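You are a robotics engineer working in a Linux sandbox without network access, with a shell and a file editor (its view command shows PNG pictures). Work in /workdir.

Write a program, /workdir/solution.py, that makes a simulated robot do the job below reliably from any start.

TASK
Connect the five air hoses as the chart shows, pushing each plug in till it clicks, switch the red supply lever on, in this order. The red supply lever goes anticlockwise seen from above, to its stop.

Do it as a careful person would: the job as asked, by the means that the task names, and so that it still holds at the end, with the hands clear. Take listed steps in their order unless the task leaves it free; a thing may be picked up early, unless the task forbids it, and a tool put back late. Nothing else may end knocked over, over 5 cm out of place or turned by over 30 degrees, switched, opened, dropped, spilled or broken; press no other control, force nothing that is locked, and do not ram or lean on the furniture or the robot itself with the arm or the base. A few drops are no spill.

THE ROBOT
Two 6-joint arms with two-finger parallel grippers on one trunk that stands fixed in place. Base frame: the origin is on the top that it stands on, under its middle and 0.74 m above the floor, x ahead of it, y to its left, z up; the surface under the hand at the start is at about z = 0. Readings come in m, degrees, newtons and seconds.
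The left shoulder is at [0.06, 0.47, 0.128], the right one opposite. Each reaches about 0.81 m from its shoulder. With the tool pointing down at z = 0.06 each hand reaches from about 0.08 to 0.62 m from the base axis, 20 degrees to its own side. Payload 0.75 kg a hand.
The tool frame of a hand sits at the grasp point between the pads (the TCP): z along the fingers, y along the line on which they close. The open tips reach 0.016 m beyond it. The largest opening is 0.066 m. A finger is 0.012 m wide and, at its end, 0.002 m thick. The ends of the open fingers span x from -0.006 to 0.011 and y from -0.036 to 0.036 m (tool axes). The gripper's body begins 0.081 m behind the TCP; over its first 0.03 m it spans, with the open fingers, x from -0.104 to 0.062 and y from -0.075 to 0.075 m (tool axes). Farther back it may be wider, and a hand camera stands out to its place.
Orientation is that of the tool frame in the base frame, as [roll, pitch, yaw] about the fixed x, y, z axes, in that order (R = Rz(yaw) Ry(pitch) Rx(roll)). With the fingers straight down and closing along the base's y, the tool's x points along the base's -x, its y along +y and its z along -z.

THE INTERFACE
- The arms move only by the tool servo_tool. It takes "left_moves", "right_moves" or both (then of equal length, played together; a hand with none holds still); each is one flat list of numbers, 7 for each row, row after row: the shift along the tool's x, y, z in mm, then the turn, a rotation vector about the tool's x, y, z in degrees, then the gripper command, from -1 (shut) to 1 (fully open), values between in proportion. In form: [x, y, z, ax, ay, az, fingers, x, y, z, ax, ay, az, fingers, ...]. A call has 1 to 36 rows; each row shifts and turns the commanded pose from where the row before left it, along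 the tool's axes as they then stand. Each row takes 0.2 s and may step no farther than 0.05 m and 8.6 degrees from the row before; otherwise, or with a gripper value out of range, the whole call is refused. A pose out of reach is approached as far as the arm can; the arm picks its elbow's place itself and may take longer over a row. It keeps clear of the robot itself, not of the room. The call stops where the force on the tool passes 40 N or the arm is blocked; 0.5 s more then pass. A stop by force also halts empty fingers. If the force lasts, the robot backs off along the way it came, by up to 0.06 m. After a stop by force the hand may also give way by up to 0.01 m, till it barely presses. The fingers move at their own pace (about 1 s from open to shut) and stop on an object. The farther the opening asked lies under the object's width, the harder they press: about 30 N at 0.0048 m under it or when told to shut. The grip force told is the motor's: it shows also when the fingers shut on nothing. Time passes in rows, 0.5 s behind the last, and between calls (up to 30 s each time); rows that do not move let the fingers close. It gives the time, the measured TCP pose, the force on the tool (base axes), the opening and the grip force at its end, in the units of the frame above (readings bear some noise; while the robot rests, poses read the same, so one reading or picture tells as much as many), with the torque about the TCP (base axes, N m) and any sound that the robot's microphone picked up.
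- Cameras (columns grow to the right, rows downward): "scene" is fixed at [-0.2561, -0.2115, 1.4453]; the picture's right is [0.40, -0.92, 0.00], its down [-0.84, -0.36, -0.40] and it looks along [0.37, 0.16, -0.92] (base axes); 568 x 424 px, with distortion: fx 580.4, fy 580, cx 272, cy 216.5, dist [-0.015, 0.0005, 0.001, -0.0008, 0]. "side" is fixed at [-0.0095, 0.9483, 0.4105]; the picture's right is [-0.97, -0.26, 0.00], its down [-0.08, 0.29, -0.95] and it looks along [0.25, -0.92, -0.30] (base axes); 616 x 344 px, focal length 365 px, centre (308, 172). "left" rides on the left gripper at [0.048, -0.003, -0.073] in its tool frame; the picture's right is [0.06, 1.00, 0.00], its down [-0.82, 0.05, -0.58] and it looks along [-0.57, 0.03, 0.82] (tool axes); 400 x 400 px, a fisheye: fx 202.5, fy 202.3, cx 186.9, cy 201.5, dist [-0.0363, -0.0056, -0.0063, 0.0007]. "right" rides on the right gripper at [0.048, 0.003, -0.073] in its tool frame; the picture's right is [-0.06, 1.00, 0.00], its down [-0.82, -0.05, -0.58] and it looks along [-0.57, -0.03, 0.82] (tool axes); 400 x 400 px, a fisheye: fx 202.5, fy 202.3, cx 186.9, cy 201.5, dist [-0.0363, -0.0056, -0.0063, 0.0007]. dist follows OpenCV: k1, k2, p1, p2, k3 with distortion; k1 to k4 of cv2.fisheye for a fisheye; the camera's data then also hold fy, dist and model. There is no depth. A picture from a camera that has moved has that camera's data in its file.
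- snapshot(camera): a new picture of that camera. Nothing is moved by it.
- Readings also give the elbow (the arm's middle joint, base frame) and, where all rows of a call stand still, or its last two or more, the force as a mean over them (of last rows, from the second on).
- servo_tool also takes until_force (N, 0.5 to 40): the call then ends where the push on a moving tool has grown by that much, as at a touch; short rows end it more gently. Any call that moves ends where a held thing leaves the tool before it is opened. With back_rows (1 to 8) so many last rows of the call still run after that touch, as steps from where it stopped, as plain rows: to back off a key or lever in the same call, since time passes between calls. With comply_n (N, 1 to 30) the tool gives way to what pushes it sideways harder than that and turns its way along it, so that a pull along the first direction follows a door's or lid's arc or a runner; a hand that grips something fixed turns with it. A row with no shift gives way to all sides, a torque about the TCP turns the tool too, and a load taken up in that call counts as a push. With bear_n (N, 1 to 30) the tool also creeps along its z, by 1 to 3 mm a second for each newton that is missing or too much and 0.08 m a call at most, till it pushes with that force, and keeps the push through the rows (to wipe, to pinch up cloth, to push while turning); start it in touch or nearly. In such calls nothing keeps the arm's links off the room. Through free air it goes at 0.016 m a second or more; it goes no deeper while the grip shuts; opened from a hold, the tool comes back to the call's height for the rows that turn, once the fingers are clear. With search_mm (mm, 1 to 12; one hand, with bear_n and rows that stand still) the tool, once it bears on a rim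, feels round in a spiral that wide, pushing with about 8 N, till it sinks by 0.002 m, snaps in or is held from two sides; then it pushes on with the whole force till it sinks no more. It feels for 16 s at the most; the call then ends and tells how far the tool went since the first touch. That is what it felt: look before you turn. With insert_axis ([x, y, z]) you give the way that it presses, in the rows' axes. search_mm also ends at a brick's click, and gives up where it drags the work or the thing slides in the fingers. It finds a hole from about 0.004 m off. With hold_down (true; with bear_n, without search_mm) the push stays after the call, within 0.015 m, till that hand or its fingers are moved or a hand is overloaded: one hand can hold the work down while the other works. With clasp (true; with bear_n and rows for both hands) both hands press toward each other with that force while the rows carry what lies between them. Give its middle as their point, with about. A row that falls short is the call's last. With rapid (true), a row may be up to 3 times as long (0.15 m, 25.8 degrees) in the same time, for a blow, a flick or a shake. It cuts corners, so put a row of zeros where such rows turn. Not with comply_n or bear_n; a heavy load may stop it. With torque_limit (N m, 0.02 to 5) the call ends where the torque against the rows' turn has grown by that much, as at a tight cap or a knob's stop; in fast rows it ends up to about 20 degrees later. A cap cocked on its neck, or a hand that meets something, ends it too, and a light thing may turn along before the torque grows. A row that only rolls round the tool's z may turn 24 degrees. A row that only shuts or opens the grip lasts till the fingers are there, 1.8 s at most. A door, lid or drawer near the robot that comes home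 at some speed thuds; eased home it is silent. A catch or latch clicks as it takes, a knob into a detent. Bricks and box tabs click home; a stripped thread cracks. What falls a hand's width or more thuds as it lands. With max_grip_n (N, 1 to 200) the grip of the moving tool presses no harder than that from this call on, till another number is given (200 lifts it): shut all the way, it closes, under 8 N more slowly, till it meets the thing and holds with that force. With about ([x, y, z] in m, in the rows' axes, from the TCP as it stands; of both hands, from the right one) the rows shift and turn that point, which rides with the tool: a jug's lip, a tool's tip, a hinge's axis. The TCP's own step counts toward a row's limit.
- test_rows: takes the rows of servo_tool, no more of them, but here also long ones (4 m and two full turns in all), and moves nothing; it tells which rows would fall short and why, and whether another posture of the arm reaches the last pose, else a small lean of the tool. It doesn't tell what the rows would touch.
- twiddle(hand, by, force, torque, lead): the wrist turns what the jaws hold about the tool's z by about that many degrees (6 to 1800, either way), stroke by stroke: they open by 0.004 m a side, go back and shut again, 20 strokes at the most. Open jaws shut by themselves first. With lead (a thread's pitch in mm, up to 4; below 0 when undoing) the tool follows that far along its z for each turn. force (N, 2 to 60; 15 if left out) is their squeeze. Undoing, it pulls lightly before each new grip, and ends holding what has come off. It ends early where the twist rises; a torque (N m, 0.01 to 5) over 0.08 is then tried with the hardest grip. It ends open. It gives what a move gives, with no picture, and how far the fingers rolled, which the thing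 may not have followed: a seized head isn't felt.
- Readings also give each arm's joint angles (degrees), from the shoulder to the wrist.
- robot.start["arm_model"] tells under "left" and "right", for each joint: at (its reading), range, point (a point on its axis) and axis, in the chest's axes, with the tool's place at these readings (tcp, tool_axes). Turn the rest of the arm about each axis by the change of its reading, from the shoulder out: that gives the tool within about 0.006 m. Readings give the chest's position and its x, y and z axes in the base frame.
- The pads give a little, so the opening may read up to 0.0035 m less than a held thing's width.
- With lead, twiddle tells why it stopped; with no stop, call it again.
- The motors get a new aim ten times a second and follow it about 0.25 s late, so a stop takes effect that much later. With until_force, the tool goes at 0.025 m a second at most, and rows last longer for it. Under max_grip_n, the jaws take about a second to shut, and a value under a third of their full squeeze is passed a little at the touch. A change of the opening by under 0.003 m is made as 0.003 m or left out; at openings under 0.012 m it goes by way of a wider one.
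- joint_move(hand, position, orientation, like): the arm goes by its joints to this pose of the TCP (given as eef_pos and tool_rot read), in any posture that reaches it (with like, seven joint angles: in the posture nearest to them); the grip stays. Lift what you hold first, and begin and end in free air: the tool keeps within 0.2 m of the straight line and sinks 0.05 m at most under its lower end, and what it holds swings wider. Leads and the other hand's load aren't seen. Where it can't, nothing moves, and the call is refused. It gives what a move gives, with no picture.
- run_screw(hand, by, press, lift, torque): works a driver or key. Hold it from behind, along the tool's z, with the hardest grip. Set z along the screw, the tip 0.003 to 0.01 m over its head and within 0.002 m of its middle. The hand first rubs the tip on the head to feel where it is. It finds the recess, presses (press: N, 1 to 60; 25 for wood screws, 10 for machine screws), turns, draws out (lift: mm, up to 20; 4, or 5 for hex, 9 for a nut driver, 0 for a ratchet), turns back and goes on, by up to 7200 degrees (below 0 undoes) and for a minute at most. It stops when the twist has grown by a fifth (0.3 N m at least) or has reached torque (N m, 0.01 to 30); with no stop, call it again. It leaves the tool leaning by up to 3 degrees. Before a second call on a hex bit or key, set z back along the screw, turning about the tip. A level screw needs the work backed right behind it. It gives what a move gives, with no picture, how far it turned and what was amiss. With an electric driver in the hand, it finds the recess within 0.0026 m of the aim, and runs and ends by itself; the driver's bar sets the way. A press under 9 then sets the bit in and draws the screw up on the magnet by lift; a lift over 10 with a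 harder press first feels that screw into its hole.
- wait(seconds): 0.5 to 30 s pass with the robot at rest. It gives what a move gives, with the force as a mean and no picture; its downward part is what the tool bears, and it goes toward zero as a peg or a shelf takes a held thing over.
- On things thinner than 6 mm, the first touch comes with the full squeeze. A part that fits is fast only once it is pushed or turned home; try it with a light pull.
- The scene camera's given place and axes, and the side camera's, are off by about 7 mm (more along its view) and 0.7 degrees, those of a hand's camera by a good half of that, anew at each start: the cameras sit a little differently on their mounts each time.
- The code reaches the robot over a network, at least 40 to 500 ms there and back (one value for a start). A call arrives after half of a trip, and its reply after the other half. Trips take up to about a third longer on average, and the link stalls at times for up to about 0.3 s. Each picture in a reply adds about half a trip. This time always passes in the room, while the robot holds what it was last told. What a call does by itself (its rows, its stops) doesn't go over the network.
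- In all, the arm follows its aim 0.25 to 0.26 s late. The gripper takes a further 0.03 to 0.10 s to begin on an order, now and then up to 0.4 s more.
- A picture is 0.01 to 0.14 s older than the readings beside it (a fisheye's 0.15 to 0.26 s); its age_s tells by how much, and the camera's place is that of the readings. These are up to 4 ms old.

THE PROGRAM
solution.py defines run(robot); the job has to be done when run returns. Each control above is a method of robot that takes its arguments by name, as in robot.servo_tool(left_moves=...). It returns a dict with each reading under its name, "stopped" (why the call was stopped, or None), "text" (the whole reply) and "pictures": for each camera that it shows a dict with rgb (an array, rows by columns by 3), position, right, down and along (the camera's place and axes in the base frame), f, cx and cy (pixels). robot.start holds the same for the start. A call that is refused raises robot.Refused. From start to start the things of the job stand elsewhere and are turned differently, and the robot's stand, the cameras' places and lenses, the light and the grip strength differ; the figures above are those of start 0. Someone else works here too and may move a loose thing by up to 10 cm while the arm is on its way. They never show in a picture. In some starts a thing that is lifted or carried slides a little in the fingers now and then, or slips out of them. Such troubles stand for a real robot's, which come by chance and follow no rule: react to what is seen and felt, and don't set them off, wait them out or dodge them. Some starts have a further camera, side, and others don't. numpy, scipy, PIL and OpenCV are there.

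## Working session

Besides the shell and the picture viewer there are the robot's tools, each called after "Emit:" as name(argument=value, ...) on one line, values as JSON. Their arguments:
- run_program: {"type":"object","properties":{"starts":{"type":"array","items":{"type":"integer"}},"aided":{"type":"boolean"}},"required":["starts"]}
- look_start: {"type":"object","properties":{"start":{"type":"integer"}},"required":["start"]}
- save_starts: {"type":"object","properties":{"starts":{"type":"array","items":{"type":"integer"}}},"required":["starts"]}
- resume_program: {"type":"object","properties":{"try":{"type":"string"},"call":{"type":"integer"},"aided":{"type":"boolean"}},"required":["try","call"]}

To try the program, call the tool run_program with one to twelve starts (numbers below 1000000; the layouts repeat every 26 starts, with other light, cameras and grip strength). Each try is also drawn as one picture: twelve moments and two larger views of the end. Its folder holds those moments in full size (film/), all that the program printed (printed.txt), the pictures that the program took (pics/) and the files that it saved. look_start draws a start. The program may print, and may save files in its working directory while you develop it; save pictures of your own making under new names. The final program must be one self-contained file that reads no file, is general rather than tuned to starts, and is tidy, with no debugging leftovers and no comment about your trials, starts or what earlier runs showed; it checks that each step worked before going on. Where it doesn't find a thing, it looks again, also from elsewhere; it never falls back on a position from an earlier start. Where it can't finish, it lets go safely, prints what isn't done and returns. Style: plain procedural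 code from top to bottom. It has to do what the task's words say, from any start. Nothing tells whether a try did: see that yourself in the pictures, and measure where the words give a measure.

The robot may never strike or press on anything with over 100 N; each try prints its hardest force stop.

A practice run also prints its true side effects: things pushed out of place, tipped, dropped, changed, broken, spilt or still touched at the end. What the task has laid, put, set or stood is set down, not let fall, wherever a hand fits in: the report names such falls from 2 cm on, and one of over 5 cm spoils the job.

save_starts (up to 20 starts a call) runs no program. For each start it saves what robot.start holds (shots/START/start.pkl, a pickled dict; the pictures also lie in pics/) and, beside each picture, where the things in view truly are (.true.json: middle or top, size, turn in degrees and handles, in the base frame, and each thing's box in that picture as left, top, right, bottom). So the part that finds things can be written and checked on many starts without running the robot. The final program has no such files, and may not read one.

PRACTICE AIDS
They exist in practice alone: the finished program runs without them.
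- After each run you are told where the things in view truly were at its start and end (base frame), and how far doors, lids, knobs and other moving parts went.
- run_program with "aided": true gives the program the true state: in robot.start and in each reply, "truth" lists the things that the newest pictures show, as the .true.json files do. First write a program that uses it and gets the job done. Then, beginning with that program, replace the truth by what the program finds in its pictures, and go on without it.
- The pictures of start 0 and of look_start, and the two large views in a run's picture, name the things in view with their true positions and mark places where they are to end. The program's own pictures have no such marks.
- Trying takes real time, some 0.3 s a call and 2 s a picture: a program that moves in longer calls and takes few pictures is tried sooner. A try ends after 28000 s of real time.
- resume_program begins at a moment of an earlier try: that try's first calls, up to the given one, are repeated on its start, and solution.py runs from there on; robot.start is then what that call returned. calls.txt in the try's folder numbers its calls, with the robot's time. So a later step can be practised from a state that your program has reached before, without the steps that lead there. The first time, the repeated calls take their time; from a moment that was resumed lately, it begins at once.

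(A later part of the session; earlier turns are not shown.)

```bash
cd /workdir; cat src/10_head.py src/20_vision.py
```

```text
"""Connect five air hoses as the chart shows, then switch the supply lever on.

Each hand first calibrates its joints and its camera on the ports, the plugs and its own
fingertips. Then, plug by plug: look, pick the plug from above, bring its stem onto the port's
axis by the hand camera, and push straight until it clicks. The lever comes last.
Lengths are in metres and angles in degrees; poses are true ones in the base frame.
"""
from itertools import permutations, product
from types import SimpleNamespace as Record

import cv2
import numpy as np
from scipy.ndimage import map_coordinates
from scipy.optimize import least_squares, minimize
from scipy.spatial.transform import Rotation

HANDS = ('left', 'right')
SIDE = {'left': 1, 'right': -1}

# Hue and saturation of the coloured hoses against the grey bench.
TINTS = {'green': (135, 0.53), 'blue': (218, 0.68), 'yellow': (45, 0.75), 'red': (1, 0.69)}
COLOURS = ('green', 'blue', 'yellow', 'red', 'black')

# The rail, measured from the point under the lever's pivot: x away from the robot, y to its left.
PORT_NAMES = ('START 2', 'START 1', 'SUPPLY P1', 'SUPPLY P2', 'MAIN 14', 'MAIN 1', 'MAIN 4', 'MAIN 2',
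              'CYLINDER A', 'CYLINDER B')
PORT_X, PORT_Z = -0.052, 0.045
PORT_Y = (0.1400, 0.0950, 0.0255, -0.0240, -0.0945, -0.1405, -0.1865, -0.2325, -0.3060, -0.4205)
PORT_DEPTH = 0.0156
MAIN_VALVE = ((-0.042, -0.256, 0.016), (0.018, -0.072, 0.074))
RAIL_BOXES = (((-0.047, -0.545, 0.0), (0.030, 0.230, 0.015)),
              ((-0.042, -0.490, 0.0), (0.020, 0.165, 0.075)),
              ((-0.052, -0.431, 0.035), (-0.040, 0.150, 0.055)),
              ((-0.010, -0.046, 0.070), (0.010, 0.010, 0.099)),
              ((-0.020, 0.103, 0.070), (0.010, 0.133, 0.085)))
LEVER_Z, LEVER_LENGTH = 0.091, 0.044
CHART_FOOT_X, CHART_SLOPE = 0.075, 58

# A plug, along its axis from the middle of its hexagonal body.
BODY_HALF, BODY_RADIUS, LYING_Z = 0.0125, 0.009, 0.008
STEM_TIP, STEM_RADIUS, COLLAR_END, COLLAR_RADIUS = 0.0281, 0.0029, -0.0205, 0.0043
HOSE_LENGTH, HANGING_LENGTH, BEND_RADIUS = 0.31, 0.18, 0.03
LINE_LENGTH, LINKS, EXTRA_MOVE = 0.35, 10, 5.0

# The room, and the heights at which the hands move.
WALL_Y, LANE_X = -0.572, PORT_X - 0.20
TIP_GAP, CARRY_Z, HOVER_Z, OVER_LOOPS_Z, CRUISE_Z = 0.002, 0.058, 0.075, 0.078, 0.15
LOOKOUT_PITCH = -18
BENCH_CORNER, LITTER_STEP = np.array([-0.1, -0.7]), 0.003
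UP = np.array([0.0, 0.0, 1.0])

# The hand, in the tool frame.
FULL_OPENING, FINGER_TIP_Z = 0.066, 0.016
FINGER_CORNERS = np.array([[0.009, -0.033, 0.016], [0.009, 0.033, 0.016]])
FINGER_ENDS = np.array([[x, y, FINGER_TIP_Z] for x in (-0.004, 0.009) for y in (-0.0102, 0.0102)])
GRIP_X, UNSURE_ANGLES = 0.002, ((-1.5, -3.5), (1.5, 2.0))
JOINTS = [0, 1, 3, 4, 5, 6]
JOINT_STIFFNESS = np.array([70.0, 300.0, 330.0, 78.0, 130.0, 10.0])
UPPER_ARM, FOREARM, ELBOW_OFFSET, WRIST_TO_TCP = 0.306, 0.3, 11.2, 0.2
MAX_STRETCH, MAX_WRIST_TURN, MAX_WRIST_BEND = 0.578, 169, 121
HAND_CORE = np.array([[0, -0.04, -0.085], [0, 0.04, -0.085], [0.01, 0, -0.116], [0, 0, -0.017]])
BASE_CLEARANCE, STEADY_TORQUE = 0.152, 9.2


class Unfinished(Exception):
    """The job cannot be carried on."""


# ---------------------------------------------------------------- geometry

def unit(v):
    return v / np.linalg.norm(v, axis=-1, keepdims=True)


def wrapped(angle):
    return (angle + 180) % 360 - 180


def heading(yaw):
    return np.array([np.cos(np.radians(yaw)), np.sin(np.radians(yaw)), 0.0])


def bearing(v):
    return np.degrees(np.arctan2(v[1], v[0]))


def turn(vector):
    """Rotation matrix of a rotation vector given in radians."""
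    return cv2.Rodrigues(np.asarray(vector, float))[0]


def turn_vector(matrix):
    return Rotation.from_matrix(matrix).as_rotvec()


def attitude(yaw, lean=0.0, pitch=0.0):
    """Axes whose x has this heading, rolled about x by lean and raised by pitch."""
    yaw, lean, pitch = np.radians([yaw, lean, pitch])
    return turn([0, 0, yaw]) @ turn([lean, 0, 0]) @ turn([0, -pitch, 0])


def tool_axes(angles):
    """The tool pointing down, its camera looking along the heading."""
    return attitude(*angles) * [-1, 1, -1]


def tool_angles(axes, near):
    """The angles of a tool with these axes, the heading within half a turn of that of near."""
    yaw, lean, pitch = Rotation.from_matrix(axes * [-1, 1, -1]).as_euler('ZXY', degrees=True)
    return np.array([near[0] + wrapped(yaw - near[0]), lean, -pitch])


def from_rail(rail, points):
    return np.asarray(points) @ attitude(rail[2]).T + [rail[0], rail[1], 0]


def to_rail(rail, points):
    return (np.asarray(points) - [rail[0], rail[1], 0]) @ attitude(rail[2])


def port_place(rail, port):
    return from_rail(rail, [PORT_X, PORT_Y[port], PORT_Z])


def corners(box):
    return np.array([[box[i][0], box[j][1], box[k][2]] for i in (0, 1) for j in (0, 1) for k in (0, 1)])


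def ring(x, radius, count=12, phase=0.0):
    """Points of a circle round the x axis."""
    a = np.radians(phase) + np.arange(count) * 2 * np.pi / count
    return np.c_[np.full(count, x), radius * np.cos(a), radius * np.sin(a)]


# ---------------------------------------------------------------- cameras

def camera_axes(cam):
    return np.array([cam['right'], cam['down'], cam['along']])


def project(cam, points):
    local = (np.asarray(points, float) - cam['position']) @ camera_axes(cam).T
    x, y, z = local[..., 0], local[..., 1], local[..., 2]
    k, r = cam.get('dist', np.zeros(5)), np.hypot(x, y) + 1e-12
    if cam.get('model') == 'fisheye':
        t = np.arctan2(r, z)
        s = t * np.polyval([k[3], k[2], k[1], k[0], 1], t * t) / r
    else:
        t = r / np.maximum(z, 1e-3)
        s = t * np.polyval([k[4], k[1], k[0], 1], t * t) / r
    return np.stack([cam['f'] * x * s + cam['cx'], cam.get('fy', cam['f']) * y * s + cam['cy']], -1)


def pixels_per_metre(cam, point):
    return cam['f'] / np.linalg.norm(point - cam['position'])


def sample(cam, image, points):
    """The image's values where a grid of points is seen."""
    uv = project(cam, points).astype(np.float32)
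    return cv2.remap(image, uv[..., 0], uv[..., 1], cv2.INTER_LINEAR)


def outline(cam, points):
    """Convex outline of these points in the picture."""
    uv = project(cam, points)
    return uv[cv2.convexHull(uv.astype(np.float32), returnPoints=False)[:, 0]]


def outside(polygon, pixels):
    """How far the pixels lie outside a convex outline; negative inside."""
    along = unit(np.roll(polygon, -1, 0) - polygon + 1e-9)
    normals = np.c_[along[:, 1], -along[:, 0]]
    return (pixels @ normals.T - (polygon * normals).sum(1)).max(-1)


# ---------------------------------------------------------------- the arms

def forward(arm, q):
    """Place, axes and Jacobian of the tool at these joint angles (radians)."""
    axes, shift, joint_points, joint_axes = np.eye(3), np.zeros(3), [], []
    for axis, point, change in zip(arm.joint_axes, arm.joint_points, q - arm.model_q):
        joint_points.append(axes @ point + shift)
        joint_axes.append(axes @ axis)
        step = turn(axis * change)
        shift = axes @ (point - step @ point) + shift
        axes = axes @ step
    place = axes @ arm.model_place + shift
    jacobian = np.hstack([np.cross(joint_axes, place - np.array(joint_points)), joint_axes]).T
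    return place, axes @ arm.model_axes, jacobian


def inverse(arm, place, axes, q):
    for _ in range(12):
        at, now, jacobian = forward(arm, q)
        error = np.r_[place - at, turn_vector(axes @ now.T)]
        if np.abs(error).max() < 2e-5:
            break
        step = np.linalg.solve(jacobian.T @ jacobian + 1e-5 * np.eye(6), jacobian.T @ error)
        q = q + step / max(1.0, np.abs(step).max() / 0.5)
    return q


def elbow_rise(wrist):
    """How far the line from the shoulder to the elbow tilts from upright toward the wrist, in radians."""
    stretch = np.linalg.norm(wrist)
    folded = (UPPER_ARM ** 2 + stretch ** 2 - FOREARM ** 2) / (2 * UPPER_ARM * stretch)
    return np.arccos(wrist[2] / stretch) - np.arccos(min(folded, 1.0))


def cramped(arm, place, axes):
    """Whether the hand would come too near the arm's base, or the folded arm lean back against the wall."""
    wrist = place - WRIST_TO_TCP * axes[:, 2] - arm.shoulder
    outward, core = heading(bearing(wrist)), place + HAND_CORE @ axes.T - arm.shoulder
    upper_arm = (UPPER_ARM * np.sin(elbow_rise(wrist) - np.radians(ELBOW_OFFSET)) - 0.02) * outward[1]
    return (min(np.hypot(*wrist[:2]) + 0.015, np.hypot(core[:, 0], core[:, 1]).min()) < BASE_CLEARANCE
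            or arm.shoulder[1] + upper_arm - 0.025 * abs(outward[0]) < WALL_Y)


def reach_left(arm, place, angles):
    """How much farther the arm could stretch at this pose; below zero where it cannot get there."""
    axes = tool_axes(angles)
    wrist = place - WRIST_TO_TCP * axes[:, 2] - arm.shoulder
    azimuth, rise = bearing(wrist), elbow_rise(wrist)
    forearm = unit(wrist - UPPER_ARM * (np.sin(rise) * heading(azimuth) + np.cos(rise) * UP)) @ axes
    roll = angles[0] - azimuth + wrapped(bearing(forearm * [-1, -1, 1]) - angles[0] + azimuth)
    if (abs(roll) > MAX_WRIST_TURN or np.degrees(np.arccos(forearm[2])) > MAX_WRIST_BEND or abs(azimuth) > 140
            or cramped(arm, place, axes)):
        return -1.0
    return MAX_STRETCH - np.linalg.norm(wrist)


def within_reach(arm, place, angles):
    """The place, shifted toward the shoulder or away from it as far as the arm needs."""
    axes = tool_axes(angles)
    wrist = place - WRIST_TO_TCP * axes[:, 2] - arm.shoulder
    outward = heading(bearing(wrist))
    place = place + min(np.sqrt((MAX_STRETCH - 0.005) ** 2 - wrist[2] ** 2) - np.hypot(*wrist[:2]), 0) * outward
    shifted = (place + shift * outward for shift in np.arange(0, 0.25, 0.005))
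    return next((at for at in shifted if not cramped(arm, at, axes)), place)


def read_pose(reply, hand):
    axes = Rotation.from_euler('xyz', reply[hand + '_tool_rot'], degrees=True).as_matrix()
    return np.array(reply[hand + '_eef_pos']), axes


def take_readings(job, reply):
    job.reply = reply
    for arm in job.arms.values():
        rough = np.radians(reply[arm.hand + '_joint angles'])[JOINTS]
        arm.q = inverse(arm, *read_pose(reply, arm.hand), rough)
        arm.force = np.array(reply[arm.hand + '_ft_force'])  #dev
        arm.width = reply[arm.hand + '_gripper_width']


def make_arm(start, hand):
    """errors: joint offsets, then the camera's shift and turn on its mount."""
    model, chest, cam = start['arm_model'][hand], np.array(start['chest position']), start['pictures'][hand]
    place, axes = read_pose(start, hand)
    model_axes = Rotation.from_matrix(np.array(model['tool_axes']).T).as_matrix()
    mount_axes = Rotation.from_matrix(camera_axes(cam) @ axes).as_matrix()
    return Record(hand=hand, side=SIDE[hand], model_q=np.radians(model['at'])[JOINTS],
                  joint_axes=unit(np.array(model['axis'])[JOINTS]),
                  joint_points=np.array(model['point'])[JOINTS] + chest,
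                  shoulder=np.array(model['point'][1]) + chest,
                  model_place=np.array(model['tcp']) + chest, model_axes=model_axes,
                  mount_place=axes.T @ (cam['position'] - place), mount_axes=mount_axes,
                  errors=np.zeros(12), command=(place, axes), place=place, angles=np.zeros(3),
                  opening=FULL_OPENING, fingers=None, corner_pixels=None, adrift=False, doubts=0)


def tool_pose(arm):
    """Where the tool truly is, by the last readings."""
    return forward(arm, arm.q + arm.errors[:6])[:2]


def placed_camera(arm, cam, place, axes, errors):
    """The hand's camera as it truly stands on a tool with this pose."""
    right, down, along = turn(errors[9:]) @ arm.mount_axes @ axes.T
    position = place + axes @ (arm.mount_place + errors[6:9] @ arm.mount_axes)
    return dict(cam, position=position, right=right, down=down, along=along, tool=(place, axes))


def true_camera(arm, cam, errors=None):
    errors = arm.errors if errors is None else errors
    return placed_camera(arm, cam, *forward(arm, cam['q'] + errors[:6])[:2], errors)


def snapshot(job, arm):
    cam = dict(job.robot.snapshot(camera=arm.hand)['pictures'][arm.hand], hand=arm.hand)
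    axes = Rotation.from_matrix(camera_axes(cam).T @ arm.mount_axes).as_matrix()
    cam['q'] = inverse(arm, cam['position'] - axes @ arm.mount_place, axes, arm.q)
    cam['image'] = balanced(cam['rgb'])
    cam['soft'] = cv2.GaussianBlur(np.sqrt(cam['image']), (0, 0), 0.8)
    return true_camera(arm, cam)


def play(job, arm, poses, **options):
    """Run the hand through these commanded poses, one row each. Tells whether it got through."""
    grip = float(np.clip(2 * arm.opening / FULL_OPENING - 1, -1, 1))
    for first in range(0, len(poses), 36):
        rows = []
        for place, axes in poses[first:first + 36]:
            rows += [*(arm.command[1].T @ (place - arm.command[0]) * 1000),
                     *np.degrees(turn_vector(arm.command[1].T @ axes)), grip]
            arm.command = (place, axes)
        rows = [round(float(value), 4) for value in rows]
        take_readings(job, job.robot.servo_tool(**{arm.hand + '_moves': rows}, **options))
        job.heard += str(job.reply.get('heard', ''))
        job.popped |= 'pop' in str(job.reply.get('heard', ''))
        if job.reply['stopped'] or 'out of reach' in job.reply['text']:
            print('   STOPPED', arm.hand, job.reply['time'], (job.reply['stopped'] or 'short ' + job.reply['text'].split('can: ')[1])[:100])  #dev
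            arm.command, arm.adrift = read_pose(job.reply, arm.hand), True
            arm.place, arm.angles = tool_pose(arm)[0], tool_angles(tool_pose(arm)[1], arm.angles)
            return False
    return True


def steps_between(start, end, step, degrees=8.0):
    """Commanded poses from one (excluded) to another, none farther than a row may go."""
    vector = turn_vector(end[1] @ start[1].T)
    count = int(np.ceil(max(np.linalg.norm(end[0] - start[0]) / step,
                            np.degrees(np.linalg.norm(vector)) / degrees, 1e-6)))
    return [(start[0] + (end[0] - start[0]) * t, turn(vector * t) @ start[1])
            for t in np.arange(1, count + 1) / count]


def move(job, arm, *legs, rest=0, **options):
    """Take the tool along legs of (place, angles, metres a row), then keep still for rest rows."""
    poses, q = [arm.command], arm.q + arm.errors[:6]
    for place, angles, step in legs:
        place, angles = np.array(place, float), np.array(angles, float)
        count = int(np.ceil(max(np.linalg.norm(place - arm.place) / step,
                                np.linalg.norm(angles - arm.angles) / 7.5, 1e-6)))
        for t in np.arange(1, count + 1) / count:
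            at, axes = arm.place + (place - arm.place) * t, tool_axes(arm.angles + (angles - arm.angles) * t)
            q = inverse(arm, at, axes, q)
            true, read = forward(arm, q), forward(arm, q - arm.errors[:6])
            poses += steps_between(poses[-1], (at + read[0] - true[0], read[1] @ true[1].T @ axes), 0.049, 8.5)
< truncated lines 341-539 >
...f_collar, (edge < on_collar) | clear_of_body)
    if 'free' in cam:
        shown &= sample(cam, cam['free'], place + points[None] @ axes.T)[0] > 0.5
    along = unit(project(cam, place + (points + 0.001 * ways) @ axes.T) - pixels)
    return points[shown], along[shown, ::-1] * [1, -1], (edge[shown] == np.unique(edge[shown])[:, None]) * 1.0


def edge_score(image, pixels, normals, members, reach):
    """How well edges of the picture run through these pixels, for each set of them."""
    first, second = (cv2.remap(image, (pixels + side * reach * normals).astype(np.float32), None, cv2.INTER_LINEAR)
                     for side in (-1, 1))
    counts = members.sum(1)
    contrast = np.linalg.norm(members @ (first - second), axis=-1) / counts
    return np.sqrt(contrast + 0.02) @ np.sqrt(counts) / np.sqrt(counts).sum()


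def fit_plug(cam, pose_of, trials, shifts, steps, penalty):
    """Fit a plug's edges to a picture: (score, numbers). The first three numbers are the plug's place.

    Every trial is tried at all shifts; the best few are then refined by multiples of steps.
    """
    def edges_at(numbers):
        points, normals, members = plug_edges(cam, *pose_of(numbers))

        def score(trial, moved, reach):
            place, axes = pose_of(trial)
            pixels = project(cam, place + points @ axes.T + moved[:, None])
            return edge_score(cam['soft'], pixels, normals, members, reach) - penalty(trial)

        return score if len(points) > 20 else lambda trial, moved, reach: np.zeros(len(moved))

    starts, fits = [], []
    for trial in trials:
        scores = edges_at(trial)(trial, shifts, 1.5)
        starts.append((scores.max(), np.r_[trial[:3] + shifts[scores.argmax()], trial[3:]]))
    for _, start in sorted(starts, key=lambda pair: -pair[0])[:3]:
        score, count = edges_at(start), len(steps)
        simplex = np.vstack([np.zeros(count), np.eye(count)])
        options = dict(initial_simplex=simplex, xatol=0.1, fatol=2e-4, maxfev=70 * count)
        result = minimize(lambda by: -score(start + by @ steps, np.zeros((1, 3)), 1.0)[0], simplex[0],
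                          method='Nelder-Mead', options=options)
        fits.append((-result.fun, start + result.x @ steps))
    return max(fits, key=lambda pair: pair[0])


def arcs(lengths, bends):
    """Points on arcs that leave the origin along x: a row for each bend (radians a metre)."""
    half = np.outer(bends, lengths) / 2
    return (lengths * np.sinc(half / np.pi))[..., None] * np.stack([np.cos(half), np.sin(half), 0 * half], -1)


def hose_evidence(cam, seen, place, yaw):
    """How clearly a hose leaves a lying plug backward, straight or bent."""
    local = arcs(np.arange(0.005, 0.035, 0.002), np.arange(-30.0, 30.1, 2.5)) - [COLLAR_END, 0, 0.002]
    return max(sample(cam, seen, place + (local + [0, side, 0]) @ attitude(yaw + 180).T).mean(1).max()
               for side in (-0.002, 0, 0.002))


def trace_hose(cam, plug):
    """Follow the hose back from a plug, also under others: records of length, place, heading and what covers it."""
    bends, sides = 20 * np.sinh(np.linspace(-2.4, 2.4, 39)), np.arange(-0.002, 0.0021, 0.001)
    lengths = np.arange(0.002, 0.031, 0.002)
    ahead = arcs(lengths, bends) + np.outer(sides, [0, 1, 0])[:, None, None]
    counted = np.abs(np.outer(bends, lengths)) < 1.6
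    straying = np.abs(bends) / 600 + (bends / 220) ** 2 + np.abs(sides)[:, None] * 20
    place, yaw, trace = plug.place + COLLAR_END * heading(plug.yaw), plug.yaw + 180, []
    own = cam['maps'][plug.colour]
    seen = np.maximum(own, 0.45 * cam['things'])
    for length in np.arange(0.01, HOSE_LENGTH - 0.015, 0.01):
        hanging = (plug.place[2] - LYING_Z) * np.cos(min(length / HANGING_LENGTH, 1) * np.pi / 2) ** 2
        points = np.r_[place[:2], 0.005 + hanging] + ahead @ attitude(yaw).T
        cover = np.array([sample(cam, seen, layer).mean(1, where=counted) for layer in points])
        side, bend = np.unravel_index((cover - straying).argmax(), cover.shape)
        if cover[side, bend] < 0.3 or sample(cam, own, points[side, bend, None]).mean() < 0.06:
            break
        stretch = points[side, bend, None, :5]
        place, yaw = stretch[0, -1], yaw + np.degrees(bends[bend] * 0.01)
        under = [colour for colour in COLOURS
                 if (sample(cam, cam['maps'][colour], stretch) - sample(cam, own, stretch)).max() > 0.45]
        trace.append(Record(colour=plug.colour, length=length, place=place, yaw=yaw + 180, cam=cam, under=under))
    return trace


def note_colours(job, cam):
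    """Add to a hand camera's picture, taken with open fingers, where the open bench shows each colour."""
    cam['free'] = free_view(job, cam)
    maps = colour_maps(cam['image'], 0.024 * cam['f'] / cam['position'][2])
    cam['maps'] = {colour: seen * cam['free'] for colour, seen in maps.items()}
    cam['things'] = np.minimum(sum(cam['maps'].values()), 1)


def hose_offset(job, cam, point):
    """How far a hose lies to the side of where this point of it was taken to be; None where it is not seen."""
    note_colours(job, cam)
    offsets = np.outer(np.arange(-0.025, 0.0251, 0.001), heading(point.yaw + 90))
    stretch = point.place + np.outer(np.arange(-0.006, 0.0061, 0.001), heading(point.yaw))
    seen = sample(cam, cam['maps'][point.colour], stretch + offsets[:, None])
    cover = np.convolve(seen.mean(1), np.ones(5) / 5, 'same')
    best = (cover - 8 * np.linalg.norm(offsets, axis=1)).argmax()
    hose_offset.note = cover[best]  #dev
    return offsets[best] if cover[best] > 0.25 else None


def find_plugs(job, cam, colours=COLOURS):
    """The plugs that lie on the bench in a hand camera's picture, taken with open fingers."""
    note_colours(job, cam)
    step, height = 0.0015, cam['position'][2]
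    span = (-min(1.4 * height, 0.5), min(1.4 * height, 0.5))
    grid = plane_grid([*cam['position'][:2], LYING_Z], [1, 0, 0], [0, 1, 0], span, span, step)
    on_bench = (to_rail(job.rail, grid)[..., 0] < 0.04) & (np.abs(grid[..., 1]) < 0.62) & (grid[..., 0] > -0.085)
    disc = cv2.getStructuringElement(cv2.MORPH_ELLIPSE, (11, 11)).astype(np.float32)
    plugs, every = [], sample(cam, cam['things'], grid)
    for colour in colours:
        seen = cam['maps'][colour]
        plan = (sample(cam, seen, grid) * on_bench).astype(np.float32)
        plan = np.maximum(plan, np.minimum(cv2.dilate(plan, disc[2:-2, 2:-2]), 0.5 * every))
        for spot in peaks(cv2.filter2D(plan, -1, disc / disc.sum()), 0.55, 0.02 / step):
            plug = examine_plug(cam, seen, colour, grid[spot])
            if plug and all(np.linalg.norm(plug.place - other.place) > 0.012 for other in plugs):
                plug.clutter, plug.hose = clutter_round(cam, plug), trace_hose(cam, plug)
                plug.overhung = stem_overhung(cam, plug)
                plugs.append(plug)
    return plugs


def darker_than_bench(cam, place, yaw):
    """How many times lighter it is just outside a plug's outline than in it, nearly all round. Shadows fade instead."""
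    body = np.vstack([ring(x, BODY_RADIUS, 6) for x in (-BODY_HALF, BODY_HALF)])
    border = outline(cam, place + body @ attitude(yaw).T)
    reach = max(1.5, 0.0015 * pixels_per_metre(cam, place))
    pixels = np.round(border.mean(0)).astype(int) + np.mgrid[-40:41, -40:41].reshape(2, -1).T
    pixels = pixels[((pixels >= 0) & (pixels < cam['free'].shape[::-1])).all(1)]
    gap, value = outside(border, pixels), cam['image'][pixels[:, 1], pixels[:, 0]].max(1)
    halo = (gap > reach) & (gap < 2 * reach)
    return np.percentile(value[halo], 25) / (np.percentile(value[gap < 0], 40) + 0.01)


def examine_plug(cam, seen, colour, spot):
    """The plug at a blob of its colour, or None where the blob is something else."""
    box = plane_grid(np.zeros(3), [1, 0, 0], [0, 1, 0], (-0.011, 0.0115), (-0.007, 0.0075), 0.002)
    yaws = sorted(range(0, 360, 10), key=lambda yaw: -sample(cam, seen, spot + box @ attitude(yaw).T).mean()
                  - 0.3 * hose_evidence(cam, seen, spot, yaw))
    shifts = plane_grid(np.zeros(3), [1, 0, 0], [0, 1, 0], (-0.0078, 0.008), (-0.0078, 0.008), 0.0013).reshape(-1, 3)
    score, numbers = fit_plug(cam, lambda n: (n[:3], attitude(n[3])), [np.r_[spot, yaw] for yaw in yaws[:10]],
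                              shifts, np.diag([0.0007, 0.0007, 0, 4.0])[[0, 1, 3]], lambda n: 0)
    place, yaw = numbers[:3], numbers[3]
    behind, before = hose_evidence(cam, seen, place, yaw), hose_evidence(cam, seen, place, yaw + 180)
    body = place + box @ attitude(yaw).T
    visible, filled = sample(cam, cam['free'], place + 1.3 * (body - place)).mean(), sample(cam, seen, body).mean()
    covered = sample(cam, cam['things'], body).mean() - filled
    if score < 0.33 or visible < 0.6 or filled < 0.25 or filled + 0.5 * covered < 0.5:
        return None
    if colour == 'black' and (filled < 0.7 or darker_than_bench(cam, place, yaw) < 1.28):
        return None
    doubt = max(0.3 - abs(behind - before), 0) * 2.5 + max(0.85 - visible, 0) * 2 + max(0.6 - filled, 0) * 2
    return Record(colour=colour, place=place, yaw=wrapped(yaw + (180 if before > behind + 0.2 else 0)), doubt=doubt,
                  dark=2, score=score, filled=filled, behind=behind, before=before,  #dev
                  pixel=project(cam, place), sharpness=pixels_per_metre(cam, place) * filled * visible ** 2,
                  plain=visible > 0.95 and filled > 0.8 and behind > before + 0.3, close=None, hidden=False)


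NEAR_PLUG = plane_grid(np.zeros(3), [1, 0, 0], [0, 1, 0], (-0.03, 0.0305), (-0.04, 0.0405), 0.001)


def clutter_round(cam, plug):
    """What lies on NEAR_PLUG besides the plug itself: hoses count 1, other plugs 5."""
    x, y = NEAR_PLUG[..., 0], NEAR_PLUG[..., 1]
    grid = plug.place + NEAR_PLUG @ attitude(plug.yaw).T
    own = (np.abs(y) < BODY_RADIUS + 0.003) & (x < BODY_HALF + 0.004) | (np.abs(y) < 0.005)
    foreign = sample(cam, cam['things'] - cam['maps'][plug.colour], grid)
    clutter = np.where(own, foreign, sample(cam, cam['things'], grid - [0, 0, 0.004]))
    solid = cv2.morphologyEx((clutter > 0.5).astype(np.uint8), cv2.MORPH_OPEN, np.ones((8, 8)))
    return clutter + 4 * solid


def stem_overhung(cam, plug):
    """Whether another hose lies or hangs where the rising stem could scoop it up."""
    ahead = plane_grid(plug.place, heading(plug.yaw), heading(plug.yaw + 90), (0.0, 0.055), (-0.003, 0.0035), 0.001)
    return sample(cam, cam['things'] - cam['maps'][plug.colour], ahead).mean(1).max() > 0.5


def finger_points(opening, side):
    """Points on one finger's hull, in the tool frame."""
    return np.array([[0.0025 + front * min(0.0065 + 0.31 * up, 0.024),
                      side * (opening / 2 + outer * min(0.002 + 0.36 * up, 0.017)), FINGER_TIP_Z - up]
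                     for up in (0, 0.008, 0.016, 0.026, 0.038, 0.05, 0.075) for front in (-1, 1) for outer in (0, 1)])


def held_axes(numbers):
    """A held plug's axes in the tool frame. Its numbers: place, yaw, the tool's pitch that levels it, roll."""
    return (attitude(numbers[3], 0, -numbers[4]).T * [-1, 1, -1]).T @ attitude(0, numbers[5])


def see_held_plug(arm, cam, held):
    """Bring the plug's pose in the fingers up to date. Tells whether it is there, stem first.

    The picture shows the stem's tip well, but the plug's angles only roughly: small changes of these are ignored.
    A camera whose fits have often been poor is a blurry one, and less is asked of it.
    """
    on_tool, last = placed_camera(arm, cam, np.zeros(3), np.eye(3), arm.errors), held.numbers
    sight = unit(last[:3] - on_tool['position'])
    ways = np.eye(6)
    ways[0, :3], ways[2, :3] = np.cross([0, 1, 0], sight), sight
    shifts = np.array(list(product(np.arange(-12, 12.1, 0.8), (-1, -0.5, 0, 0.5, 1), (-3, 0, 3)))) @ ways[:3, :3] / 1000
    trials = [np.r_[last[0], 0, last[2], 0, last[4] + change, roll] for change in range(-18, 19, 6)
              for roll in ((0, -12, 12) if arm.width > 0.0157 else (30, -18, 18))]

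    def surprise(n):
        return (((n[4] - last[4]) / 10) ** 2 + ((n[2] - last[2]) / 0.004) ** 2) / 100

    score, numbers = fit_plug(on_tool, lambda n: (n[:3], held_axes(n)), trials, shifts,
                              np.diag([0.0005, 0.0003, 0.0015, 1.0, 3.0, 5.0]) @ ways, surprise)
    place, axes = numbers[:3], held_axes(np.r_[numbers[:5], 0])
    body = plane_grid(np.zeros(3), [1, 0, 0], [0, 1, 0], (-0.002, 0.008), (-0.004, 0.0045), 0.002)
    hose = plane_grid(np.zeros(3), [0, 1, 0], [1, 0, 0], (-0.002, 0.0025), (-0.0275, -0.024), 0.001)
    on_body, on_hose = (has_colour(sample(on_tool, cam['image'], place + grid @ axes.T), held.colour, glint).mean()
                        for grid, glint in ((body, 0.95), (hose, 0.5)))
    held.note = 'score %.2f body %.2f hose %.2f' % (score, on_body, on_hose)  #dev
    if score < 0.365 - 0.012 * min(arm.doubts, 3) or on_body < 0.3 or on_hose < 0.2 and not held.stem_first:
        arm.doubts += 1
        return False
    held.stem_first = True
    tip = numbers[:3] + STEM_TIP * axes[:, 0]
    numbers[3:5] -= np.clip(numbers[3:5] - [0, last[4]], *UNSURE_ANGLES)
    held.numbers = np.r_[tip - STEM_TIP * held_axes(numbers)[:, 0], numbers[3:]]
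    return True


def standing_out(job, cam, port):
    """How far the plug in this port stands out beyond its seat, or None where no such plug is there."""
    colour, axes = job.seated[port].colour, attitude(job.rail[2])
    seat = port_place(job.rail, port) + (PORT_DEPTH - STEM_TIP) * axes[:, 0]
    shifts = plane_grid(np.zeros(3), axes[:, 0], axes[:, 1], (-0.013, 0.0031), (-0.004, 0.0041), 0.0008).reshape(-1, 3)
    steps = np.diag([0.0005, 0.0005, 0, 2.0, 6.0])[[0, 1, 3, 4]]
    score, numbers = fit_plug(cam, lambda n: (n[:3], attitude(n[3], n[4])),
                              [np.r_[seat, job.rail[2], roll] for roll in range(0, 60, 12)], shifts, steps, lambda n: 0)
    body = plane_grid(np.zeros(3), [1, 0, 0], [0, 1, 0], (-0.007, 0.0075), (-0.004, 0.0045), 0.002)
    filled = has_colour(sample(cam, cam['image'], numbers[:3] + body @ axes.T), colour, 0.7).mean()
    standing_out.note = 'score %.2f filled %.2f side %.1f' % (score, filled, 1000 * (numbers[:3] - seat) @ axes[:, 1])  #dev
    return (seat - numbers[:3]) @ axes[:, 0] if score > 0.3 and filled > 0.4 else None


def has_colour(pixels, colour, glint):
    """Which pixels have this colour. Black may glint up to that share of the bench's lightness."""
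    hue, saturation, value = cv2.split(cv2.cvtColor(pixels, cv2.COLOR_RGB2HSV))
    if colour == 'black':
        return (value < glint) & (saturation * value < 0.13)
    return (np.abs(wrapped(hue - TINTS[colour][0])) < 24) & (saturation > 0.2)


def tip_in_tool(held):
    return held.numbers[:3] + STEM_TIP * held_axes(held.numbers)[:, 0]


def stem_tip(held):
    place, axes = tool_pose(held.arm)
    return place + axes @ tip_in_tool(held)
```

```bash
cd /workdir; sed -n 335,359p src/10_head.py; sed -n 1,182p src/20_vision.py
```

```text
                                np.linalg.norm(angles - arm.angles) / 7.5, 1e-6)))
        for t in np.arange(1, count + 1) / count:
            at, axes = arm.place + (place - arm.place) * t, tool_axes(arm.angles + (angles - arm.angles) * t)
            q = inverse(arm, at, axes, q)
            true, read = forward(arm, q), forward(arm, q - arm.errors[:6])
            poses += steps_between(poses[-1], (at + read[0] - true[0], read[1] @ true[1].T @ axes), 0.049, 8.5)
        arm.place, arm.angles = place, angles
    return play(job, arm, poses[1:] + poses[-1:] * rest, **options)


def set_fingers(job, arm, opening):
    arm.opening = opening
    play(job, arm, [arm.command])


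def regain_command(job, arm):
    """Rows are relative, and a stop leaves their origin unknown: in free air, set it anew."""
    place, axes = arm.command
    try:
        take_readings(job, job.robot.joint_move(
            hand=arm.hand, position=place.tolist(), like=list(job.reply[arm.hand + '_joint angles']),
            orientation=Rotation.from_matrix(axes).as_euler('xyz', degrees=True).tolist()))
        arm.adrift = bool(job.reply['stopped'])
    except job.robot.Refused as refusal:
        print('The', arm.hand, 'arm could not be set anew:', refusal)


# ---------------------------------------------------------------- seeing

def balanced(rgb):
    """The picture divided by the colour of the grey bench, which fills most of it."""
    pixels = rgb[::3, ::3].reshape(-1, 3).astype(np.float32)
    top = pixels.max(1)
    grey = pixels[(top - pixels.min(1) < 0.22 * top) & (top > 0.55 * np.percentile(top, 88))]
    return rgb.astype(np.float32) / np.median(grey if len(grey) else pixels + 1, 0)


def colour_maps(image, reach):
    """For each hose colour, how much of every pixel has it. Black is told from what lies within reach px."""
    hue, saturation, value = cv2.split(cv2.cvtColor(cv2.GaussianBlur(image, (0, 0), 0.5), cv2.COLOR_RGB2HSV))
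    strength = saturation * value / (value + 0.1)
    maps = {name: np.clip((strength / full - 0.15) / 0.7, 0, 1) * (np.abs(wrapped(hue - tint)) < 24)
            * np.clip((value - 0.25) / 0.15, 0, 1) for name, (tint, full) in TINTS.items()}
    size = 2 * int(reach) + 1
    around = cv2.morphologyEx(cv2.GaussianBlur(np.minimum(value, 1.1), (0, 0), 1.5), cv2.MORPH_CLOSE,
                              cv2.getStructuringElement(cv2.MORPH_ELLIPSE, (size, size)))
    maps['black'] = (np.clip((0.68 - value / np.sqrt(np.maximum(around, 0.05))) / 0.26, 0, 1) * (around > 0.45)
                     * np.clip((0.4 - strength) / 0.12, 0, 1))
    return maps


def peaks(score, least, apart):
    """Places of the local maxima of a map, the highest first."""
    found, score = [], score.copy()
    while len(found) < 12:
        _, top, _, (column, row) = cv2.minMaxLoc(score)
        if top < least:
            break
        found.append((row, column))
        cv2.circle(score, (column, row), int(apart), -1.0, -1)
    return found


def plane_grid(origin, first, second, first_span, second_span, step):
    a, b = np.meshgrid(np.arange(*first_span, step), np.arange(*second_span, step), indexing='ij')
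    return origin + a[..., None] * np.asarray(first) + b[..., None] * np.asarray(second)


def bench_grid(height, step):
    return plane_grid([*BENCH_CORNER, height], [1, 0, 0], [0, 1, 0], (0, 0.8), (0, 1.4), step)


def find_main_valve(cam):
    """A rough rail pose (x, y, heading) from the big blue block, or None."""
    low, high = np.array(MAIN_VALVE)
    grid = bench_grid(high[2] - 0.012, 0.002)
    blue = (sample(cam, colour_maps(cam['image'], 3)['blue'], grid) > 0.5).astype(np.uint8)
    blue = cv2.morphologyEx(cv2.morphologyEx(blue, cv2.MORPH_OPEN, np.ones((5, 5))), cv2.MORPH_CLOSE, np.ones((9, 9)))
    count, labels, stats, _ = cv2.connectedComponentsWithStats(blue)
    if count < 2:
        return None
    points = grid[labels == 1 + stats[1:, 4].argmax()][:, :2]
    middle, sides, angle = cv2.minAreaRect(points.astype(np.float32))
    yaw = (angle + (90 if sides[0] > sides[1] else 0) + 90) % 180 - 90
    if not 0.85 < max(sides) / (high[1] - low[1]) < 1.35 or not 0.04 < min(sides) < 0.13:
        return None
    return np.r_[middle - (attitude(yaw) @ (low + high) / 2)[:2], yaw]


def read_chart(cam, rail):
    """Which two ports each colour joins on the chart, or None where the picture does not tell.

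    The chart draws the ports as a row of dots, spaced like those on the rail, with a wire hanging from each.
    """
    step, axes = 0.00125, attitude(rail[2], 0, CHART_SLOPE)
    foot = from_rail(rail, [CHART_FOOT_X, 0, 0])
    grid = plane_grid(foot, -axes[:, 0], -axes[:, 1], (-0.38, -0.04), (-0.2, 0.6), step)
    sheet = sample(cam, cam['image'], grid)
    paper = cv2.blur(cv2.morphologyEx(cv2.blur(sheet, (3, 3)), cv2.MORPH_CLOSE, np.ones((15, 15))), (15, 15))
    inks = colour_maps(sheet / (paper + 0.01), 7)
    upright = np.tile(np.float32([-1.5] + [0] * 5 + [1] * 3 + [0] * 5 + [-1.5]), (11, 1)) / 33
    wires = np.array([cv2.dilate(cv2.filter2D(inks[colour], -1, upright), np.ones((3, 3))) for colour in COLOURS])
    wires[-1] = np.minimum(wires[-1], 0.4) - wires[:-1].max(0)
    any_wire, fits = np.sqrt(np.clip(wires.max(0), 0, 1)), []
    for scale, slant in product(np.arange(0.5, 0.72, 0.008), np.arange(-0.12, 0.121, 0.02)):
        dots = np.round(np.outer(PORT_Y[0] - np.array(PORT_Y), [slant, 1]) * scale / step).astype(int) + [40, 0]
        score = sum(any_wire[row:row + len(grid) - 80, column:column + 310] for row, column in dots)
        fits.append((score.max(), dots + np.unravel_index(score.argmax(), score.shape)))
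    rows, columns = max(fits, key=lambda fit: fit[0])[1].T
    seen = wires[:, rows, columns]
    wiring = {colour: tuple(np.flatnonzero(seen.argmax(0) == i).tolist()) for i, colour in enumerate(COLOURS)}
    read_chart.note = (seen.max(0).min(), np.sort(seen, 0)[-2].max(), rows[0], columns[0], columns[-1] - columns[0], rows[-1] - rows[0])  #dev
    return wiring if seen.max(0).min() > 0.08 and all(len(ports) == 2 for ports in wiring.values()) else None


def find_bores(cam, rail, around, sideways, upright):
    """Dark bores in blue collars on the ports' plane near a point: (place, pixel, score), best first."""
    step, edge = 0.0004, 16
    spans = [(-half - edge * step, half + (edge + 0.5) * step) for half in (upright, sideways)]
    grid = plane_grid(around, [0, 0, 1], heading(rail[2] + 90), *spans, step)
    face = sample(cam, cam['image'], grid)
    radius = (np.hypot(*np.mgrid[-edge:edge + 1, -edge:edge + 1]) * step).astype(np.float32)
    pattern, within = np.clip((radius - 0.0023) / 0.0014, 0, 1), (radius < 0.006).astype(np.float32)
    blueness = face[..., 2] - face[..., 0]
    score = sum(np.nan_to_num(cv2.matchTemplate(layer, pattern, cv2.TM_CCOEFF_NORMED, mask=within), 0, 0, 0, 0)
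                for layer in (blueness, face[..., 2])) / 2
    collar = cv2.matchTemplate(blueness, pattern * within / (pattern * within).sum(), cv2.TM_CCORR)
    score = (score * (collar > 0.15)).astype(np.float32)
    found = []
    for row, column in peaks(score, 0.58, 0.012 / step):
        window = np.s_[max(row - 3, 0):row + 4, max(column - 3, 0):column + 4]
        weight = np.maximum(score[window] - 0.85 * score[row, column], 0)[..., None]
        place = (grid[edge:-edge, edge:-edge][window] * weight).sum((0, 1)) / weight.sum()
        found.append((place, project(cam, place), score[row, column]))
    return found


def learn_fingers(arm, cams):
    """The open fingers are what stays dark in all pictures; their corners locate the camera."""
    light = np.percentile([cv2.GaussianBlur(cam['image'].max(2), (0, 0), 0.6) for cam in cams], 85, axis=0)
    light = light.astype(np.float32)
    arm.fingers = cv2.dilate((light < 0.6).astype(np.uint8), np.ones((5, 5))) > 0
    on_tool = placed_camera(arm, cams[0], np.zeros(3), np.eye(3), np.zeros(12))
    arm.corner_pixels = []
    for side, (u, v) in zip((-1, 1), project(on_tool, FINGER_CORNERS).astype(int)):
        patch = cv2.resize(light[v - 28:v + 28, u - 28:u + 28], None, fx=4, fy=4)
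        dark = patch < (np.percentile(patch, 4) + np.percentile(patch, 70)) / 2
        labels = cv2.connectedComponents(cv2.morphologyEx(dark.astype(np.uint8), cv2.MORPH_OPEN, np.ones((3, 3))))[1]
        rows, columns = np.nonzero(labels == 1 + np.bincount(labels[-1], minlength=2)[1:].argmax())
        corner = (rows + 0.8 * side * columns).argmin()
        arm.corner_pixels.append((np.array([columns[corner], rows[corner]]) + 0.5) / 4 - 0.5 + [u - 28, v - 28])


def free_view(job, cam):
    """Which pixels can show the open bench: not the fingers, the rail, seated plugs or the robot."""
    hidden = job.arms[cam['hand']].fingers.astype(np.uint8)
    hidden[:4] = hidden[:, :4] = hidden[:, -4:] = 1
    solids = [from_rail(job.rail, corners(((low[0], y, low[2]), (high[0], min(y + 0.05, high[1]), high[2]))))
              for low, high in RAIL_BOXES for y in np.arange(low[1], high[1], 0.05)]
    seated_plug = corners(((-0.032, -0.012, -0.01), (0, 0.012, 0.01))) @ attitude(job.rail[2]).T
    solids += [port_place(job.rail, port) + seated_plug for port in job.seated]
    for (x, y), radius, top in robot_posts(job):
        solids.append(np.vstack([ring(z, radius)[:, [1, 2, 0]] for z in (0, top)]) + [x, y, 0])
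    for solid in solids:
        if (unit(solid - cam['position']) @ cam['along']).min() > 0.1:
            cv2.fillConvexPoly(hidden, np.round(outline(cam, solid)).astype(np.int32), 1)
    return (hidden == 0).astype(np.float32)


def robot_posts(job):
    """The robot's own feet as upright cylinders: (middle, radius, top)."""
    posts = [((0.0, 0.0), 0.040, 0.035), ((0.0, 0.0), 0.028, 0.09), ((-0.015, 0.0), 0.02, 0.3)]
    for arm in job.arms.values():
        posts += [(arm.shoulder[:2], 0.100, 0.012), (arm.shoulder[:2], 0.065, 0.16),
                  (arm.shoulder[:2] - [0.08, 0], 0.065, 0.09)]
    return posts


def plug_edges(cam, place, axes):
    """Points on the edges of a plug that the camera sees, their normals in the picture, and which edge has which."""
    eye = (cam['position'] - place) @ axes
    rear, front = ring(-BODY_HALF, BODY_RADIUS, 6), ring(BODY_HALF, BODY_RADIUS, 6)
    facing = ring(0, 1, 6, 30) @ eye > 0.866 * BODY_RADIUS
    lines = [(rear[i], front[i]) for i in range(6) if facing[i] or facing[i - 1]]
    lines += [(front[i], front[(i + 1) % 6]) for i in range(6) if facing[i]]
    lines += [(rear[i], rear[(i + 1) % 6]) for i in range(6) if facing[i] or eye[0] < -BODY_HALF]
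    on_body = len(lines)

    def rim(x, radius, angle):
        return ring(x, radius, 1, bearing(eye[1:]) + angle)[0]

    lines += [(rim(-BODY_HALF, 0.0045, a), rim(COLLAR_END, 0.004, a)) for a in (-95, 95)]
    lines += [(rim(-BODY_HALF, 0.0045, a), rim(-BODY_HALF, 0.0045, a + 45)) for a in (-45, 0)]
    lines += [(rim(COLLAR_END, 0.0027, -40), rim(COLLAR_END, 0.0027, 40))]
    on_collar = len(lines)
    lines += [(rim(BODY_HALF, STEM_RADIUS, a), rim(STEM_TIP - 0.001, STEM_RADIUS, a)) for a in (-90, 90)]
    lines += [(rim(STEM_TIP, 0.0026, -35), rim(STEM_TIP, 0.0026, 35))]
    counts = [int(np.linalg.norm(b - a) / 0.0015) + 2 for a, b in lines]
    points = np.vstack([a + (b - a) * np.linspace(0.12, 0.88, count)[:, None] for (a, b), count in zip(lines, counts)])
    ways, edge = np.repeat([unit(b - a) for a, b in lines], counts, 0), np.repeat(range(len(lines)), counts)
    pixels = project(cam, place + points @ axes.T)
    collar = np.vstack([ring(-BODY_HALF, COLLAR_RADIUS), ring(COLLAR_END, COLLAR_RADIUS), ring(-0.03, 0.002)])
    clear_of_collar, clear_of_body = (outside(outline(cam, place + solid @ axes.T), pixels) > 1.5
                                      for solid in (collar, np.vstack([rear, front])))
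    shown = np.where(edge < on_body, clear_of_collar, (edge < on_collar) | clear_of_body)
    if 'free' in cam:
        shown &= sample(cam, cam['free'], place + points[None] @ axes.T)[0] > 0.5
```

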